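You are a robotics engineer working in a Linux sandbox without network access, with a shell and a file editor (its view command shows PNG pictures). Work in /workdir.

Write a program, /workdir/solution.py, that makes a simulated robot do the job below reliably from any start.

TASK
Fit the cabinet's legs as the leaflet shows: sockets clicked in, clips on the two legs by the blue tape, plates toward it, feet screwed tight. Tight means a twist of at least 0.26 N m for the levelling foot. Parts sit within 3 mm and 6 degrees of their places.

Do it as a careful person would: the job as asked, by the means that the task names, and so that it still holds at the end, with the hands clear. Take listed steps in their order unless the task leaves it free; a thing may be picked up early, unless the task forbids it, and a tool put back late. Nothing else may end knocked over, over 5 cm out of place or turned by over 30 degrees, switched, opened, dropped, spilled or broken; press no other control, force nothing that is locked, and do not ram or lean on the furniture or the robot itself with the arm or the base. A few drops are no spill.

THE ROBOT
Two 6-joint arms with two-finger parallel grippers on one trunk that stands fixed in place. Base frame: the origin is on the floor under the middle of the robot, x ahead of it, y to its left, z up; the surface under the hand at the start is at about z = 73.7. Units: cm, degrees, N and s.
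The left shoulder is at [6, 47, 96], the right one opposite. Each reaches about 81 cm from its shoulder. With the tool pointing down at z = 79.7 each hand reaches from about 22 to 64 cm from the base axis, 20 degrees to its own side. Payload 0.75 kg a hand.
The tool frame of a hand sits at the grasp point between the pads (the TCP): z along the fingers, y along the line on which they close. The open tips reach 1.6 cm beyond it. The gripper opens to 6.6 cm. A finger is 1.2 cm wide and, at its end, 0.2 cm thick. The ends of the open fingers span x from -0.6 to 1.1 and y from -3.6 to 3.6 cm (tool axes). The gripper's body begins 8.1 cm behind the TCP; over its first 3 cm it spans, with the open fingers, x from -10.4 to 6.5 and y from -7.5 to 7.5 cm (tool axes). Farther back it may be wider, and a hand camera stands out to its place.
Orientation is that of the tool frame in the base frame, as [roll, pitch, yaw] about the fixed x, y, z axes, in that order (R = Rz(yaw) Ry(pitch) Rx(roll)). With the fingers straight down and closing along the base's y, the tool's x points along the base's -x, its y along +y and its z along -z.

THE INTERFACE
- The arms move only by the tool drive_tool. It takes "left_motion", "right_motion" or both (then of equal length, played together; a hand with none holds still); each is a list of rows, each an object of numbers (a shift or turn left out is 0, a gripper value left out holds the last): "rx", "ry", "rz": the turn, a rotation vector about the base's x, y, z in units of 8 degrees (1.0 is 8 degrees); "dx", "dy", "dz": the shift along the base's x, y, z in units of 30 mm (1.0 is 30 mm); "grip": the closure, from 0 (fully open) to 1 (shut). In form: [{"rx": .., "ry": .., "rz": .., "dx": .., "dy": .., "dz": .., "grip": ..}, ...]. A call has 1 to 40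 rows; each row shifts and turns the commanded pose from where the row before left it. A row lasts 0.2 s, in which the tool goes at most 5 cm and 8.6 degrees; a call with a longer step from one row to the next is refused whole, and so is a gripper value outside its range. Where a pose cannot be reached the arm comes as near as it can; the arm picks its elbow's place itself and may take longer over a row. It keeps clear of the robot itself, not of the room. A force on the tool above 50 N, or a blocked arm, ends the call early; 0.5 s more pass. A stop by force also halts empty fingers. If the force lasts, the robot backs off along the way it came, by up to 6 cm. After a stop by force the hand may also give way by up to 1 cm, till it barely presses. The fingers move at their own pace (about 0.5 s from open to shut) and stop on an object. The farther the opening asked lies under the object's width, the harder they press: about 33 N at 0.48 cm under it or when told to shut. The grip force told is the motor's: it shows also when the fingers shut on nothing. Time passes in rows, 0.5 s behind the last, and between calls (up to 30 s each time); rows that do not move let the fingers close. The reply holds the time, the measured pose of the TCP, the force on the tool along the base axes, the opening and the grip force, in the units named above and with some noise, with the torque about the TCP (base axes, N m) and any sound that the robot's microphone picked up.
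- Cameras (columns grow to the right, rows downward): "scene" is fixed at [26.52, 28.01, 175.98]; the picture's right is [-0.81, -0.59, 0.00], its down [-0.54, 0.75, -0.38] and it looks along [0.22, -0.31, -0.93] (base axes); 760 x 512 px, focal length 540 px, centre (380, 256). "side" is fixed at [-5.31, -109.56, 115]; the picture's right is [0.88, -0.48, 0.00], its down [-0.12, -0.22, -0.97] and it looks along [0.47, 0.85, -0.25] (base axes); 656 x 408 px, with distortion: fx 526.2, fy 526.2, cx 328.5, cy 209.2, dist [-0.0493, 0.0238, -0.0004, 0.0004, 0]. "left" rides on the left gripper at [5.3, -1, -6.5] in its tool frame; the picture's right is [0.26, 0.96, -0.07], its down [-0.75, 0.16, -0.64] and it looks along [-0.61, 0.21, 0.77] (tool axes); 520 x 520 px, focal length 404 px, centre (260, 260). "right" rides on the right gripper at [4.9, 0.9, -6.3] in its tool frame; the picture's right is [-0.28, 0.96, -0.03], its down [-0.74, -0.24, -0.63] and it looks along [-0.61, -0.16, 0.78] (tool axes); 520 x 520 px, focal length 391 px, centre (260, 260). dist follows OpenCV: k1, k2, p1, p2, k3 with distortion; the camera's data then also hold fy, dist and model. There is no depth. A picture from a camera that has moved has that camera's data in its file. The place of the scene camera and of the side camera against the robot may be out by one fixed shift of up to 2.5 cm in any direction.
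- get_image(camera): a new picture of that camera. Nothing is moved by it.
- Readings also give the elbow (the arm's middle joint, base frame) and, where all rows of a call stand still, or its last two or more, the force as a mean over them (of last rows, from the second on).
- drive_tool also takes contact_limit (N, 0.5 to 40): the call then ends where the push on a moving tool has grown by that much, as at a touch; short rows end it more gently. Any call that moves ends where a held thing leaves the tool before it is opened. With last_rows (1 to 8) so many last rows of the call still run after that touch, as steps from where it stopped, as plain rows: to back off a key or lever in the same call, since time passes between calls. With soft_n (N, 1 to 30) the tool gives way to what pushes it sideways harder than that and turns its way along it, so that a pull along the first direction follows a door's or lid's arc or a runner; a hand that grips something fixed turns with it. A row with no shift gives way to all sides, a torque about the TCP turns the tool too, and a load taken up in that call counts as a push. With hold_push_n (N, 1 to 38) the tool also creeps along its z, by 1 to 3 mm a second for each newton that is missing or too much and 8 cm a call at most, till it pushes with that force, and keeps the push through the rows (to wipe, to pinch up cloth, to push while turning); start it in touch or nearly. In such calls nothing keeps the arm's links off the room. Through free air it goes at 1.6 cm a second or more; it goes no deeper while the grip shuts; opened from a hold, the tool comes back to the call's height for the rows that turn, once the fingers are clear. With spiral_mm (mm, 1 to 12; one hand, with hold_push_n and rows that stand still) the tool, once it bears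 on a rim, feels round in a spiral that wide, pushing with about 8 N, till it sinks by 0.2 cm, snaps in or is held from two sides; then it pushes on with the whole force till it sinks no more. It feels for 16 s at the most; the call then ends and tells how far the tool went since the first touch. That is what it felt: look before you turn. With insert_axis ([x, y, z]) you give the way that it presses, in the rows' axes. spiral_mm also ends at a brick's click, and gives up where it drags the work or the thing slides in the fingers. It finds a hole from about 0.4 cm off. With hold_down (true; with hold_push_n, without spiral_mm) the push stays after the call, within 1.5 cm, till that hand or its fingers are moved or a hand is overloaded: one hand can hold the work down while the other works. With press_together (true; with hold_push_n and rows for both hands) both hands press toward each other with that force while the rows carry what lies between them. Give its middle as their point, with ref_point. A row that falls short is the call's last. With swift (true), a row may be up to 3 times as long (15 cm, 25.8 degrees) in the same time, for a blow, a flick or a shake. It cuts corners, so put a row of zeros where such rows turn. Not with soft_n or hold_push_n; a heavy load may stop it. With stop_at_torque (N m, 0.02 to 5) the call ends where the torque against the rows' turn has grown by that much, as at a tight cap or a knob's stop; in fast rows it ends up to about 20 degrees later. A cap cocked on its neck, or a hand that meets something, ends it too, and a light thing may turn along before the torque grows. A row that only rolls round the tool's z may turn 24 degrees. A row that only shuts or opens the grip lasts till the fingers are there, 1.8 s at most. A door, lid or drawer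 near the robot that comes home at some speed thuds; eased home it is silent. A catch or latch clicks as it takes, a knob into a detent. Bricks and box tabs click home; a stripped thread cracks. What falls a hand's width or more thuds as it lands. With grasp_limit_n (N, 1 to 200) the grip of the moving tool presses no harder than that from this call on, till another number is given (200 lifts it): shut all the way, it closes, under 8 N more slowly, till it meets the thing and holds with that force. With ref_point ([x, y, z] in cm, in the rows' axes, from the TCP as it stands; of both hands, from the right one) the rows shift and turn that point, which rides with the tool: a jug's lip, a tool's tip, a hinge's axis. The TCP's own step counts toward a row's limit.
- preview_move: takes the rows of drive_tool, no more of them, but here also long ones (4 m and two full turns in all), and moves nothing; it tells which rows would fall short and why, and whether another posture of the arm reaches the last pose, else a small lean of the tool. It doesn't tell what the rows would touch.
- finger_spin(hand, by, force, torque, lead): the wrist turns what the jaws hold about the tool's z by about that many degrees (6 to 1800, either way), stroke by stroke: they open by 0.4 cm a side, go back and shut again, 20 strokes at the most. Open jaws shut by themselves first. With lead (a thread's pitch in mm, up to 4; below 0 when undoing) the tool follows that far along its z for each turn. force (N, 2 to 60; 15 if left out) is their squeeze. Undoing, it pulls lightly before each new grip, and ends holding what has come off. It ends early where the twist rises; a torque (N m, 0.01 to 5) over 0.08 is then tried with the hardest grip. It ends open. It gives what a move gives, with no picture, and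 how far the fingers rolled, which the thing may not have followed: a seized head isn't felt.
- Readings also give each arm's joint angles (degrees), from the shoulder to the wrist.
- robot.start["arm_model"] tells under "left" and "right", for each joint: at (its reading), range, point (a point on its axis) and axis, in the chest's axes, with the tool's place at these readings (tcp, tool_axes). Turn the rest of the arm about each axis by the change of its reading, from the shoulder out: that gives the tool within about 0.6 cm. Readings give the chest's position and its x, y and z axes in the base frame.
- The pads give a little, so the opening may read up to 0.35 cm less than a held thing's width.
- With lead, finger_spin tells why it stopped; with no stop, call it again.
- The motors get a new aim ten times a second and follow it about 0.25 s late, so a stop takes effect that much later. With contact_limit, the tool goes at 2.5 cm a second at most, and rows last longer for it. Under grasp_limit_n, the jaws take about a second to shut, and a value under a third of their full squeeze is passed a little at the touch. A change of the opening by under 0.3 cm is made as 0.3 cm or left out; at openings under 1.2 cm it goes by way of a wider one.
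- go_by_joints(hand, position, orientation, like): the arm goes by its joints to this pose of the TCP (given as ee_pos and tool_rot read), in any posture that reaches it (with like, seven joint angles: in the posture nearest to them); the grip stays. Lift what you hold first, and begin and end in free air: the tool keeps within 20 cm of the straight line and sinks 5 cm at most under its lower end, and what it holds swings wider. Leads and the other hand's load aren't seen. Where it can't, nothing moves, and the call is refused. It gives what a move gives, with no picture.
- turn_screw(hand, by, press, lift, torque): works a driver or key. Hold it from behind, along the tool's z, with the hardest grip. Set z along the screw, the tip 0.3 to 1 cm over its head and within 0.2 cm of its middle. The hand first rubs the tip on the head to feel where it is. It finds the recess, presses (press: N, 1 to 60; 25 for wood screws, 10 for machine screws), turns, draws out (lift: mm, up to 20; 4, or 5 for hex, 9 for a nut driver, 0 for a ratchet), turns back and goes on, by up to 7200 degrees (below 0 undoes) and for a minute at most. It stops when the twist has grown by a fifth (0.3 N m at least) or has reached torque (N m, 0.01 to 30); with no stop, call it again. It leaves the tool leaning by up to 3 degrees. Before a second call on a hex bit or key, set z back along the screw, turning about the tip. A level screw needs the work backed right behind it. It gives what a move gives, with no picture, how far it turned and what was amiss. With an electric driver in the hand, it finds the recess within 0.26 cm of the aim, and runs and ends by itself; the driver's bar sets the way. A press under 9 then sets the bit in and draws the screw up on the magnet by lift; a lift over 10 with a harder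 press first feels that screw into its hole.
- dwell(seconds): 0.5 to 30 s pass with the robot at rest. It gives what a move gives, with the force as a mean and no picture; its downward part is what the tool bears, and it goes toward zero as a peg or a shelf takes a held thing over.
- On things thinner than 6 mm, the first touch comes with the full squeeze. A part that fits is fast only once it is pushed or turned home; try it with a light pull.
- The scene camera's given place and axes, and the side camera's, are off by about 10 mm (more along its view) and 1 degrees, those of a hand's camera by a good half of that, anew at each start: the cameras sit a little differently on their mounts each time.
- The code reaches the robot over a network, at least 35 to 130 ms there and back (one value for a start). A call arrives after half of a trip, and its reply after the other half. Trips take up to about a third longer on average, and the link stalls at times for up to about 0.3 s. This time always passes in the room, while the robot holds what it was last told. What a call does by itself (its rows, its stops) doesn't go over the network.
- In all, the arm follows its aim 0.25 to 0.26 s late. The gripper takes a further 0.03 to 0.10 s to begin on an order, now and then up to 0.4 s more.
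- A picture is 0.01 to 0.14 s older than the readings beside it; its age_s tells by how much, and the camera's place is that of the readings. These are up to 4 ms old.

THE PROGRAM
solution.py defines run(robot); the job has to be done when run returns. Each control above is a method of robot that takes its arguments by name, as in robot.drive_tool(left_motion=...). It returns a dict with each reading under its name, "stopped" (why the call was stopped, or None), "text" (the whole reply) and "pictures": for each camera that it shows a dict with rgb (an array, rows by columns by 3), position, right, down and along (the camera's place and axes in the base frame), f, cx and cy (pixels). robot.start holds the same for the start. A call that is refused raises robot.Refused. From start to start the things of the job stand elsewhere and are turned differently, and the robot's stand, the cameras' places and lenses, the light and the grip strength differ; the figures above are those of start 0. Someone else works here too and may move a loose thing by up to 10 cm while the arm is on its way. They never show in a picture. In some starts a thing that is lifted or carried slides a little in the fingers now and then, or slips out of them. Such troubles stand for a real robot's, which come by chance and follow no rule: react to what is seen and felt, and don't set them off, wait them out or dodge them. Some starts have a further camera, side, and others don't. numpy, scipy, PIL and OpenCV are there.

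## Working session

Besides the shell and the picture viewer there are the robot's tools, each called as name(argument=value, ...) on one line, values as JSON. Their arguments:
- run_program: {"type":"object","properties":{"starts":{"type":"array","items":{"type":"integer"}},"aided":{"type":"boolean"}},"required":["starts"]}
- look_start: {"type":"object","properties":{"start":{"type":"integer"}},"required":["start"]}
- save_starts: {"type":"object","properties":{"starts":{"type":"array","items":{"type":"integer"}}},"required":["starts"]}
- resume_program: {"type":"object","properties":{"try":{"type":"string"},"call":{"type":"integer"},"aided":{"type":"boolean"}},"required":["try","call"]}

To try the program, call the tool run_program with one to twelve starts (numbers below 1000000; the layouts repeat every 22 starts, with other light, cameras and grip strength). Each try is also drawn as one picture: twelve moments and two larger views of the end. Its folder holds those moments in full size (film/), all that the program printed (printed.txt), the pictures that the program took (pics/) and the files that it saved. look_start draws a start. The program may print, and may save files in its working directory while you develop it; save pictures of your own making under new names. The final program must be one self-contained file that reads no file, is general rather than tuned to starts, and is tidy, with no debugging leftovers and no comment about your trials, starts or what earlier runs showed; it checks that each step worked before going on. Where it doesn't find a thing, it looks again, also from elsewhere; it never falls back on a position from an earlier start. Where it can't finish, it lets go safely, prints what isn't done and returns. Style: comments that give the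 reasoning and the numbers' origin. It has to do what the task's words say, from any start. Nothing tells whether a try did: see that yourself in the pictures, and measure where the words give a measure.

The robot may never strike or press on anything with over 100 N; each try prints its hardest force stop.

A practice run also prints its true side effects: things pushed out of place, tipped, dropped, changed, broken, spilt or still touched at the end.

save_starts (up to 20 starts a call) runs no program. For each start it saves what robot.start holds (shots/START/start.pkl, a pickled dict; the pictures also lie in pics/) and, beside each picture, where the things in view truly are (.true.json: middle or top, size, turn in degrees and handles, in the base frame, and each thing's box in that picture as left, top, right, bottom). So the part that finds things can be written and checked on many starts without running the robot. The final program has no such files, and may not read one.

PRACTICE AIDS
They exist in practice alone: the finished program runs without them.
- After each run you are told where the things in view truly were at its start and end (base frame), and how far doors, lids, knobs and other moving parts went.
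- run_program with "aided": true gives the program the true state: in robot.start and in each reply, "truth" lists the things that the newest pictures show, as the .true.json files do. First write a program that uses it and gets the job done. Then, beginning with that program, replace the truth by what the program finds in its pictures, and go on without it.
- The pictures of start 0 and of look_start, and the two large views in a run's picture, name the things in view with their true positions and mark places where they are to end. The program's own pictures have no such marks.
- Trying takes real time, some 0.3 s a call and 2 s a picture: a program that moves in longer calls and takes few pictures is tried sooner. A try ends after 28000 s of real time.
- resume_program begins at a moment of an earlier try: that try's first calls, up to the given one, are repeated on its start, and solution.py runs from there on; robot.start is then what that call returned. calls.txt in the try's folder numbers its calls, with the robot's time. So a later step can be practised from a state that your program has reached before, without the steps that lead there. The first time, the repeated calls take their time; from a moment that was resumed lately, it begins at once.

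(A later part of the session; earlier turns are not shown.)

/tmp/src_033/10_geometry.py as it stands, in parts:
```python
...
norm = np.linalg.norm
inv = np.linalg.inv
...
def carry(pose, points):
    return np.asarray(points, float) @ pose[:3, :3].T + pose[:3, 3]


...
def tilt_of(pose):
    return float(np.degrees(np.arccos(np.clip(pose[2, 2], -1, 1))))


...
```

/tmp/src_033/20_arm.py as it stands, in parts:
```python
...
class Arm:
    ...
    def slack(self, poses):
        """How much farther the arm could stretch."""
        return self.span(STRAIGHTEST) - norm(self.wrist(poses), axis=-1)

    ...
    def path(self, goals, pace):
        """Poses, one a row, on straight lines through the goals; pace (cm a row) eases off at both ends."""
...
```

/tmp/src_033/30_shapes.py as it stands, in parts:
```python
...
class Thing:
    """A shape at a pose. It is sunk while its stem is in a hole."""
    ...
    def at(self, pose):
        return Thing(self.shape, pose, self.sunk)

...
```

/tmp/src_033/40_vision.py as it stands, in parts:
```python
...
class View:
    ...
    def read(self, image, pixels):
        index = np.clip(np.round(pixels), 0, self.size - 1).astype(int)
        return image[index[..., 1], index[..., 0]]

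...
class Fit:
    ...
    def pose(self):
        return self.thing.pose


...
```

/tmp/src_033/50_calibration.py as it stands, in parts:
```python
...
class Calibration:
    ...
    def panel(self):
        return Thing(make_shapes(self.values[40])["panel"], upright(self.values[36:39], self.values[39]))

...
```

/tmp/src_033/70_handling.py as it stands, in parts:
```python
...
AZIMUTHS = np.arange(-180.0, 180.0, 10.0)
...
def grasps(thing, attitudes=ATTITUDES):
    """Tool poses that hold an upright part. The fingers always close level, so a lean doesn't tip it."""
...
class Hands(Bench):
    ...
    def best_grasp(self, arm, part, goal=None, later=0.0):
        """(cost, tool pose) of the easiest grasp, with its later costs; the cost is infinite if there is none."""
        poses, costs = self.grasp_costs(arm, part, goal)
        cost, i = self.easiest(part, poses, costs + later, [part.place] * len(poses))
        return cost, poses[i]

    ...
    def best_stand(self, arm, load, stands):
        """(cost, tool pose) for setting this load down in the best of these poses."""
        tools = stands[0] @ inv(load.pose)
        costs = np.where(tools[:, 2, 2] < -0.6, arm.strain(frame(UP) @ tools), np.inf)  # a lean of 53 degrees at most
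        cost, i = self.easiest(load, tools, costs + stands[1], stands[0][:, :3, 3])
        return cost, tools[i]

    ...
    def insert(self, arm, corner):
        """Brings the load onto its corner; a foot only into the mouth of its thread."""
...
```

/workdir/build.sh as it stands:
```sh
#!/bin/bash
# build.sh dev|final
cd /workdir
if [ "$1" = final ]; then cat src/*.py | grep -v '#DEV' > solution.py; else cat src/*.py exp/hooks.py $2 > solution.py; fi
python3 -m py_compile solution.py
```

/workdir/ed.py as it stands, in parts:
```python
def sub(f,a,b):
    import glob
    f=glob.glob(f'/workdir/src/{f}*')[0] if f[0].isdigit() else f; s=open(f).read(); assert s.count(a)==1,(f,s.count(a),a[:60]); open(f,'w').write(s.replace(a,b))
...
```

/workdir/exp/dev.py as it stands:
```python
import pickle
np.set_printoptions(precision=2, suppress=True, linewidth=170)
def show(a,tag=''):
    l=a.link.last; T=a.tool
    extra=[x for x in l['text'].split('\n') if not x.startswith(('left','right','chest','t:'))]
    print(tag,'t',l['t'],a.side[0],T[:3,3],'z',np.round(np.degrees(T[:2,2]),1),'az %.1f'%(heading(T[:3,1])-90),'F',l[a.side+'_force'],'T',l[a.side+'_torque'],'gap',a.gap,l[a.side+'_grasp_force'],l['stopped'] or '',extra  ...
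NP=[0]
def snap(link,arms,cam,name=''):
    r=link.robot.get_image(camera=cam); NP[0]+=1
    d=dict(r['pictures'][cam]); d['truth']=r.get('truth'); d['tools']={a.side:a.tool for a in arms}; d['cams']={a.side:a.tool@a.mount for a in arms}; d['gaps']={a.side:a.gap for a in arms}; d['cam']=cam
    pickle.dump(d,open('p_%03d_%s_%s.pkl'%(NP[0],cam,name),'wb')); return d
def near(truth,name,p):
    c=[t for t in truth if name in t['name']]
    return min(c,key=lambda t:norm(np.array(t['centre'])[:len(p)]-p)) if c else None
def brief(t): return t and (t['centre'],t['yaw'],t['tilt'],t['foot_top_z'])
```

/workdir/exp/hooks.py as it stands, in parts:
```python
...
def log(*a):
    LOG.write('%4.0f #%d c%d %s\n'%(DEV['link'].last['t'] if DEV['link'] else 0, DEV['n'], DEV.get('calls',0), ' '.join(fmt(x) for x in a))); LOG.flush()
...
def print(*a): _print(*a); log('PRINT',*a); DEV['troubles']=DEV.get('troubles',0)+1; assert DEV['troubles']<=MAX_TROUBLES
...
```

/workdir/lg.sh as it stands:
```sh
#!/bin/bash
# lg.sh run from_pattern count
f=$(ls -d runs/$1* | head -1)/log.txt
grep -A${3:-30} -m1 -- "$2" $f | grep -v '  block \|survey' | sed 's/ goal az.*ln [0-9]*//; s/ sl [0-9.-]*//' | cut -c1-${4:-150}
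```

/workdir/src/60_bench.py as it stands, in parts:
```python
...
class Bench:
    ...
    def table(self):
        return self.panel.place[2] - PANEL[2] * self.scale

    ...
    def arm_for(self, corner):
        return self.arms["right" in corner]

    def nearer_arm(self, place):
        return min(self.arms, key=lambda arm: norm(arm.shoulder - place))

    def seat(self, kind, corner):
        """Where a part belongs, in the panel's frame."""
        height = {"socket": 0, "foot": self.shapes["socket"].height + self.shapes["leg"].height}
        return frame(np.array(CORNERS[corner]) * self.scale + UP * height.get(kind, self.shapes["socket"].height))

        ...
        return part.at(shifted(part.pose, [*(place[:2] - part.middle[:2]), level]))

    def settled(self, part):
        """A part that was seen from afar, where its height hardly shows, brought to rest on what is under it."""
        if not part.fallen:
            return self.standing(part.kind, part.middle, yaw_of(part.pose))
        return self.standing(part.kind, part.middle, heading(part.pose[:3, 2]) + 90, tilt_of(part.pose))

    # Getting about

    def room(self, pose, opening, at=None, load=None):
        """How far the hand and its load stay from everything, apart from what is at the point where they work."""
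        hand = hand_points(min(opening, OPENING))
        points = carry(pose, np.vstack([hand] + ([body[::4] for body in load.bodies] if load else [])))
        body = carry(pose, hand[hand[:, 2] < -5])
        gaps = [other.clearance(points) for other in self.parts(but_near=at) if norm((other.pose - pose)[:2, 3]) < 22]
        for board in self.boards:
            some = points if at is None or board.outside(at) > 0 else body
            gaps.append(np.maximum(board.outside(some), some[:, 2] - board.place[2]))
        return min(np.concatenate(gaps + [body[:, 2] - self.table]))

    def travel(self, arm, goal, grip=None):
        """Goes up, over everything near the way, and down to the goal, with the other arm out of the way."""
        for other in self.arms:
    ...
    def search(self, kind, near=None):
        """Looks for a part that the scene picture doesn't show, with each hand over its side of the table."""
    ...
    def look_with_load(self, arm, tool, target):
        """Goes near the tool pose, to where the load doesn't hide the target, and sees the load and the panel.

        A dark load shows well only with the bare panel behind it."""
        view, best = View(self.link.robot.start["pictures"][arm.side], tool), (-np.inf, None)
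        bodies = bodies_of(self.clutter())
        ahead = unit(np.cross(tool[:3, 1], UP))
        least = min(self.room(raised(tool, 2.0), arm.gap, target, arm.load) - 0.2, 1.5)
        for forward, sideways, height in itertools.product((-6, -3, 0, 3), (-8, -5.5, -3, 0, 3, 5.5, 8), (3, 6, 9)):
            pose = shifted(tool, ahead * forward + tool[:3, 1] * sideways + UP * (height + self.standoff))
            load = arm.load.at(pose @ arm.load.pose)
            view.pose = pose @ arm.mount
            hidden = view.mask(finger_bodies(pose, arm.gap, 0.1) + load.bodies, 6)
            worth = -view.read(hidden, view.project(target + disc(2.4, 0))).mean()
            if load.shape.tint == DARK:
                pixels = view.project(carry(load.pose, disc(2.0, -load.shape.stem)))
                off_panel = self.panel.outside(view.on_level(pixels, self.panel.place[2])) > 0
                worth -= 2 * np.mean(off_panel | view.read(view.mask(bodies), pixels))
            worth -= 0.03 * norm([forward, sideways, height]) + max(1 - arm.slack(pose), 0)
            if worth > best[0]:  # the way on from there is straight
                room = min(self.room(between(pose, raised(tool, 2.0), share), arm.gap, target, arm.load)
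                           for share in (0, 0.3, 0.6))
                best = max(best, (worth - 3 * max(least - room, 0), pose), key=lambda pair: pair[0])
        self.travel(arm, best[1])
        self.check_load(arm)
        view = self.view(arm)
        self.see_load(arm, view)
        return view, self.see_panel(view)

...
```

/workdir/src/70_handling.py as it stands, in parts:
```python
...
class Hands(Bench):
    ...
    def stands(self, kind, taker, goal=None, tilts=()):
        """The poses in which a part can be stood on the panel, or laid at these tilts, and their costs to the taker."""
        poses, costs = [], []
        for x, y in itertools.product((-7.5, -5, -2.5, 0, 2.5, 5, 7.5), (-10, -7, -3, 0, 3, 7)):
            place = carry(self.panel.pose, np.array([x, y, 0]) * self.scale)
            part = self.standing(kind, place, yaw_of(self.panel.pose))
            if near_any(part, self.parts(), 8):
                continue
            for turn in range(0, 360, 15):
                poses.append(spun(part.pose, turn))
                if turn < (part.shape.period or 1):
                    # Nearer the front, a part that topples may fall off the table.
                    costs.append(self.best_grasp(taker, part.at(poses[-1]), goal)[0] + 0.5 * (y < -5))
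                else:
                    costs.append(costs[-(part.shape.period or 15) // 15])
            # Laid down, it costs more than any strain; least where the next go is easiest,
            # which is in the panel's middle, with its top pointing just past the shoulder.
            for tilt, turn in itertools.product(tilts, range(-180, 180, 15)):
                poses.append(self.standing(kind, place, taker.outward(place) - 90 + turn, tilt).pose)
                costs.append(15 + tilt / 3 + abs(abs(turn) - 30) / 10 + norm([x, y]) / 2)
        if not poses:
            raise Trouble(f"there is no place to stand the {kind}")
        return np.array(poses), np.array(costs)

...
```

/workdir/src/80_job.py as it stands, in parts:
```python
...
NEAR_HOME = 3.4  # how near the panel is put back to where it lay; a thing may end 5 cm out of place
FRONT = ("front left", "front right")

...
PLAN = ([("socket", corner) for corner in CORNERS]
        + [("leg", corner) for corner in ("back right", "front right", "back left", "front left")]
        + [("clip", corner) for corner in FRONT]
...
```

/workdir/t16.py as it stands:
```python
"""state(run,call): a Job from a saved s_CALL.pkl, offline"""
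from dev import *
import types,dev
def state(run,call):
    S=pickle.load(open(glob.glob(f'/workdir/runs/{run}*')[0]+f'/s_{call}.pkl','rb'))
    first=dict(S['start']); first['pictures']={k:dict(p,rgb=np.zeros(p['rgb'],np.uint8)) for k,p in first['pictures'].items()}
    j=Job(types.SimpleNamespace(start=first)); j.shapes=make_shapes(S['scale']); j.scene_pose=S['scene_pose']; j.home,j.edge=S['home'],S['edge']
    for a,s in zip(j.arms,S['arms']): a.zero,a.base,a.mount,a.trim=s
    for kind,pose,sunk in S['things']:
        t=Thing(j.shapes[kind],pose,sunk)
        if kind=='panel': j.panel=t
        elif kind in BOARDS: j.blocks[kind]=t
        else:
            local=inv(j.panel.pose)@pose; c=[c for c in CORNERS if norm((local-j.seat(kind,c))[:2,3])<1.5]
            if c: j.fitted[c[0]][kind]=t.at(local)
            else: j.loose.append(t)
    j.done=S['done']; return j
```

```bash
cd /workdir && cat > /tmp/st.py <<'E'
import re,glob,numpy as np
rows=[]
for f in sorted(glob.glob('runs/03[23]*/log.txt')):
    L=open(f).read().split('\n'); edge=None; last=None
    for i,l in enumerate(L):
        m=re.search(r'survey ([\d.]+) (-?[\d.]+)',l)
        if m: edge=float(m[1]),float(m[2])
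        m=re.search(r'  load sup.* (\w+)\[(-?[\d.]+) (-?[\d.]+) (-?[\d.]+)\]',l)
        if m: last=m[1],float(m[2]),float(m[3]),float(m[4])
        m=re.search(r'   down ([lr])\[(-?[\d.]+) (-?[\d.]+) (-?[\d.]+)\] az (-?\d+) ln (\d+)',l)
        if m and last:
            nxt=[re.search(r'round [lr]\[.*ln (\d+) sl',x) for x in L[i:i+8]]
            nxt=[int(n[1]) for n in nxt if n]
            rows.append((f[5:17],last[0],round(float(m[2])-edge[0],1),round(last[1]-edge[0],1),round(last[3]-float(m[4]),1),int(m[6]),nxt[:1]))
for k in ('socket','leg','clip','foot'):
    r=[x for x in rows if x[1]==k]
    print(k,len(r))
    print(' stand-edge',sorted(x[2] for x in r))
    print(' look-edge',sorted(x[3] for x in r))
    print(' look-height',np.percentile([x[4] for x in r],[0,25,50,75,100]))
    print(' lean',sorted(x[5] for x in r)); print(' taker',sorted(x[6][0] for x in r if x[6]))
E
python3 /tmp/st.py
```

```text
socket 51
 stand-edge [4.8, 6.5, 7.3, 7.4, 7.4, 7.5, 7.5, 7.5, 7.5, 7.6, 7.6, 7.7, 7.8, 7.9, 7.9, 7.9, 8.3, 8.4, 8.4, 8.6, 8.7, 8.8, 9.0, 9.1, 9.5, 9.8, 10.0, 10.0, 10.1, 10.4, 10.5, 11.2, 11.3, 11.3, 11.5, 11.6, 13.0, 13.2, 13.3, 13.4, 13.6, 13.7, 13.7, 13.7, 13.7, 13.8, 13.9, 14.0, 15.3, 16.3, 19.1]
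 look-edge [2.1, 4.9, 4.9, 5.2, 5.3, 5.4, 5.5, 6.2, 6.4, 6.7, 7.0, 7.3, 7.5, 8.6, 8.9, 9.2, 9.4, 9.5, 9.5, 9.6, 9.8, 9.8, 10.2, 10.6, 10.8, 10.9, 11.0, 11.1, 11.2, 11.3, 11.3, 11.5, 11.5, 11.7, 12.0, 12.0, 12.2, 12.5, 12.7, 12.8, 13.8, 14.3, 14.5, 14.7, 14.9, 15.7, 15.9, 17.3, 18.2, 18.6, 19.5]
 look-height [-0.1  3.   3.3  6.2  9.9]
 lean [0, 0, 0, 0, 0, 0, 0, 0, 1, 1, 1, 1, 1, 1, 1, 4, 4, 5, 7, 8, 8, 8, 12, 12, 12, 12, 12, 12, 12, 12, 15, 16, 16, 16, 16, 16, 16, 16, 20, 20, 20, 24, 24, 24, 24, 24, 24, 25, 28, 28, 36]
 taker [0, 0, 0, 0, 0, 0, 0, 0, 0, 0, 0, 0, 0, 0, 0, 0, 0, 0, 4, 4, 4, 4, 4, 4, 4, 8, 12, 12, 12, 12, 12, 12, 12, 12, 13, 16, 16, 16, 16, 20, 20, 20, 20, 20, 20, 24, 24, 24, 25, 32, 44]
leg 49
 stand-edge [0.2, 0.9, 1.7, 6.4, 6.5, 6.6, 6.7, 7.2, 7.2, 7.2, 7.3, 7.4, 7.5, 7.5, 7.7, 7.7, 7.8, 7.8, 7.8, 8.0, 8.0, 8.1, 8.2, 8.3, 8.3, 8.6, 8.8, 8.9, 8.9, 9.0, 9.1, 9.3, 9.4, 9.5, 9.6, 9.8, 10.1, 10.3, 11.1, 11.3, 11.6, 11.7, 12.3, 12.7, 13.7, 13.9, 16.9, 17.2, 17.5]
 look-edge [3.7, 4.8, 5.7, 5.8, 5.8, 6.6, 6.6, 7.7, 8.0, 8.5, 9.0, 9.4, 9.5, 9.5, 9.6, 9.7, 9.7, 10.1, 10.2, 10.3, 10.4, 10.5, 10.5, 10.6, 10.7, 11.0, 11.1, 11.2, 11.3, 11.3, 11.4, 11.7, 11.8, 12.0, 12.1, 12.1, 12.1, 12.2, 12.2, 12.3, 12.5, 12.5, 13.0, 13.0, 14.0, 14.1, 14.7, 14.9, 17.2]
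 look-height [-1.9 -1.4  1.   1.8  5.2]
 lean [0, 0, 0, 0, 0, 0, 0, 0, 0, 0, 0, 0, 0, 1, 1, 1, 1, 1, 4, 4, 12, 13, 13, 13, 13, 13, 13, 16, 17, 17, 17, 18, 18, 18, 19, 20, 21, 21, 21, 22, 23, 24, 24, 25, 26, 28, 28, 28, 30]
 taker [0, 0, 0, 0, 0, 0, 4, 4, 4, 4, 4, 4, 4, 4, 4, 4, 4, 4, 4, 8, 8, 8, 8, 8, 8, 8, 8, 8, 8, 8, 8, 8, 8, 12, 12, 12, 12, 12, 12, 12, 12, 12, 12, 12, 12, 12, 12, 12, 16]
clip 25
 stand-edge [-0.4, -0.2, 1.8, 3.0, 3.4, 3.7, 3.8, 6.4, 7.0, 7.2, 7.3, 7.4, 7.7, 7.9, 8.1, 8.4, 8.7, 8.7, 9.8, 9.9, 10.4, 10.9, 10.9, 11.0, 12.3]
 look-edge [-6.2, 2.6, 2.8, 5.0, 5.2, 5.6, 5.6, 5.9, 6.0, 6.5, 6.8, 6.9, 7.3, 7.6, 7.7, 8.2, 9.1, 9.4, 9.5, 9.7, 9.8, 9.9, 10.0, 10.2, 12.0]
 look-height [0.7 3.9 4.1 6.9 9.4]
 lean [0, 0, 0, 0, 0, 0, 0, 0, 0, 0, 0, 0, 1, 1, 1, 1, 1, 1, 1, 4, 4, 4, 4, 5, 5]
 taker [0, 0, 0, 0, 0, 0, 0, 0, 0, 0, 0, 0, 0, 0, 0, 0, 4, 4, 4, 8, 12, 12, 12, 12, 13]
foot 48
 stand-edge [-0.3, -0.1, 0.1, 0.3, 0.4, 1.1, 1.4, 1.5, 2.5, 3.6, 6.1, 6.4, 6.7, 6.7, 6.9, 7.2, 7.6, 7.6, 7.6, 7.7, 7.8, 7.9, 8.0, 8.3, 8.5, 8.6, 8.7, 8.7, 8.8, 9.3, 9.9, 9.9, 10.1, 10.2, 10.4, 10.6, 10.7, 10.7, 10.8, 10.8, 11.2, 11.2, 11.3, 11.6, 11.7, 12.3, 12.8, 12.9]
 look-edge [-5.6, -3.6, -0.8, 1.0, 1.2, 2.3, 2.5, 2.5, 2.8, 4.3, 4.4, 4.9, 4.9, 5.2, 6.0, 6.6, 8.1, 8.5, 9.5, 9.7, 10.3, 10.4, 10.6, 10.7, 10.7, 10.8, 11.1, 11.1, 11.2, 11.2, 11.3, 11.5, 11.5, 11.7, 11.8, 11.8, 12.2, 12.3, 12.6, 12.8, 12.8, 13.1, 13.1, 13.2, 13.3, 13.5, 13.5, 14.9]
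 look-height [0.3   3.675 3.9   6.625 8.8  ]
 lean [0, 0, 0, 0, 0, 0, 0, 0, 0, 0, 0, 0, 0, 1, 1, 1, 4, 4, 4, 4, 4, 4, 8, 8, 12, 12, 12, 15, 16, 16, 16, 16, 17, 19, 20, 20, 20, 20, 20, 20, 20, 21, 21, 24, 24, 24, 24, 31]
 taker [0, 0, 0, 0, 0, 0, 0, 0, 0, 0, 0, 0, 0, 0, 0, 0, 0, 0, 0, 0, 0, 0, 0, 0, 0, 0, 0, 0, 0, 0, 0, 0, 0, 4, 4, 4, 4, 4, 4, 4, 4, 8, 8, 8, 12, 12, 16, 20]
```

```bash
cd /workdir && cat ed.py && python3 - <<'E'
from ed import *
sub('60','''    # Getting about

''','''    # Getting about

    def hazard(self, point):
        """How unwelcome it is to have a loose part here: if it drops, it may roll 11 cm, and so off the table.
        At the very edge, that counts as much as a hand that leans by 43 degrees."""
        return 0.03 * max(11 - carry(inv(self.edge), point)[0], 0) ** 2

''')
sub('60','''            worth -= 0.03 * norm([forward, sideways, height]) + max(1 - arm.slack(pose), 0)
''','''            worth -= 0.03 * norm([forward, sideways, height]) + max(1 - arm.slack(pose), 0)
            worth -= 0.04 * self.hazard(load.place)
''')
sub('70','''                    # Nearer the front, a part that topples may fall off the table.
                    costs.append(self.best_grasp(taker, part.at(poses[-1]), goal)[0] + 0.5 * (y < -5))
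''','''                    costs.append(self.best_grasp(taker, part.at(poses[-1]), goal)[0] + self.hazard(place))
''')
E
./build.sh dev && cat > /tmp/h1.py <<'E'
import sys; sys.path.insert(0,'/workdir')
from t16 import *
import re
for d in sorted(glob.glob('/workdir/runs/033*')):
    run=d.split('/')[-1]
    L=open(d+'/log.txt').read()
    out=[]
    for what,kind,corner in (('back left foot','foot','back left'),('front right clip','clip','front right'),('back left leg','leg','back left')):
        c=re.search(r'c(\d+) == '+what+' 0',L)[1]
        j=state(run,c); arm=j.arm_for(corner)
        goal=Thing(j.shapes[kind],j.panel.pose@j.seat(kind,corner))
        parts=[p for p in j.loose if p.kind==kind]
        offers=[(j.best_grasp(j.nearer_arm(p.place),p)[0],j.nearer_arm(p.place),p) for p in parts]
        cost,giver,part=min(offers,key=lambda o:abs(o[0]-3.5))
        stands=j.stands(kind,arm,goal)
        later=[j.best_stand(giver,part.at(inv(g)@part.pose),stands)[0] for g in grasps(part)[::len(AZIMUTHS)]]
        cost,g=j.best_grasp(giver,part,None,np.repeat(later,len(AZIMUTHS)))
        load=part.at(inv(g)@part.pose); j.loose.remove(part)
        c2,tool=j.best_stand(giver,load,stands)
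        out.append('%s d%.1f ln%d'%(kind,carry(inv(j.edge),(tool@load.pose)[:3,3])[0],round(180-tilt_of(tool))))
    print(run,out)
E
time python3 /tmp/h1.py
```

```text
def sub(f,a,b):
    import glob
    f=glob.glob(f'/workdir/src/{f}*')[0] if f[0].isdigit() else f; s=open(f).read(); assert s.count(a)==1,(f,s.count(a),a[:60]); open(f,'w').write(s.replace(a,b))
def span(f,a,z,b):
    """replace from a up to (not including) z"""
    import glob
    f=glob.glob(f'/workdir/src/{f}*')[0] if f[0].isdigit() else f; s=open(f).read(); assert s.count(a)==1,(f,s.count(a),a[:60]); i=s.index(a); j=s.index(z,i+1) if z else len(s); open(f,'w').write(s[:i]+b+s[j:])
033_start331 ['foot d9.2 ln8', 'clip d6.4 ln4', 'leg d9.6 ln12']
033_start332 ['foot d8.2 ln0', 'clip d8.2 ln0', 'leg d8.7 ln0']
033_start333 ['foot d11.3 ln24', 'clip d9.8 ln0', 'leg d10.1 ln20']
033_start334 ['foot d7.7 ln8', 'clip d7.7 ln0', 'leg d11.1 ln16']
033_start336 ['foot d8.0 ln12', 'clip d7.4 ln0', 'leg d8.3 ln16']
033_start337 ['foot d7.5 ln4', 'clip d7.5 ln0', 'leg d10.8 ln16']Traceback (most recent call last):
  File "/tmp/h1.py", line 14, in <module>
    cost,giver,part=min(offers,key=lambda o:abs(o[0]-3.5))
                    ~~~^^^^^^^^^^^^^^^^^^^^^^^^^^^^^^^^^^^
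ValueError: min() iterable argument is empty

real	0m11.382s
user	0m11.187s
sys	0m0.120s
```

```bash
cd /workdir && sed -i 's/^        offers=/        if not parts: continue\n        offers=/' /tmp/h1.py && python3 /tmp/h1.py | tail -6; ./lg.sh 033_start338 "== front right clip" 8 140; grep -c "search" runs/033*/log.txt
```

```text
033_start338 ['foot d11.6 ln20', 'leg d11.9 ln28']
033_start339 ['foot d10.6 ln16', 'clip d7.6 ln0', 'leg d10.5 ln28']
033_start341 ['foot d13.5 ln16', 'clip d7.2 ln0', 'leg d13.8 ln20']
033_start343 ['foot d8.6 ln4', 'clip d8.6 ln0', 'leg d11.8 ln12']
033_start344 ['foot d9.9 ln20', 'clip d10.8 ln4', 'leg d10.9 ln24']
033_start345 ['foot d10.8 ln16', 'clip d7.8 ln0', 'leg d10.7 ln24']
 688 #61 c470 == front right clip 0
 691 #62 c472   sight sup 0.77/73 0.67 0
 691 #62 c472   search [35.00 51.00 96.00] clip[48.75 41.02 74.38] y21 t0.3
 694 #63 c474   sight sup 0.84/218 0.73 0
 694 #63 c474   search [35.00 51.00 96.00] clip[48.74 41.01 74.32] y-71 t0.5
 697 #64 c476   sight sup 0.95/276 0.83 0
 697 #64 c476   look 12.50 [-0.04 0.04 -0.07] clip[48.70 41.05 74.36] y-71 t0.5
 700 #64 c479   round l[48.69 41.06 76.49] az 10 ln 4 Fz -2 Tz -0.03 gap 6.10 off[0.05 0.03 0.00]
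 705 #64 c482   lifted clip False l[48.66 41.05 78.87] az 10 ln 3 Fz -5 Tz 0.08 gap 3.88 off[-0.05 -0.03 -0.11]
runs/033_start331/log.txt:0
runs/033_start332/log.txt:0
runs/033_start333/log.txt:0
runs/033_start334/log.txt:0
runs/033_start336/log.txt:117
runs/033_start337/log.txt:0
runs/033_start338/log.txt:2
runs/033_start339/log.txt:0
runs/033_start341/log.txt:0
runs/033_start343/log.txt:0
runs/033_start344/log.txt:0
runs/033_start345/log.txt:0
```

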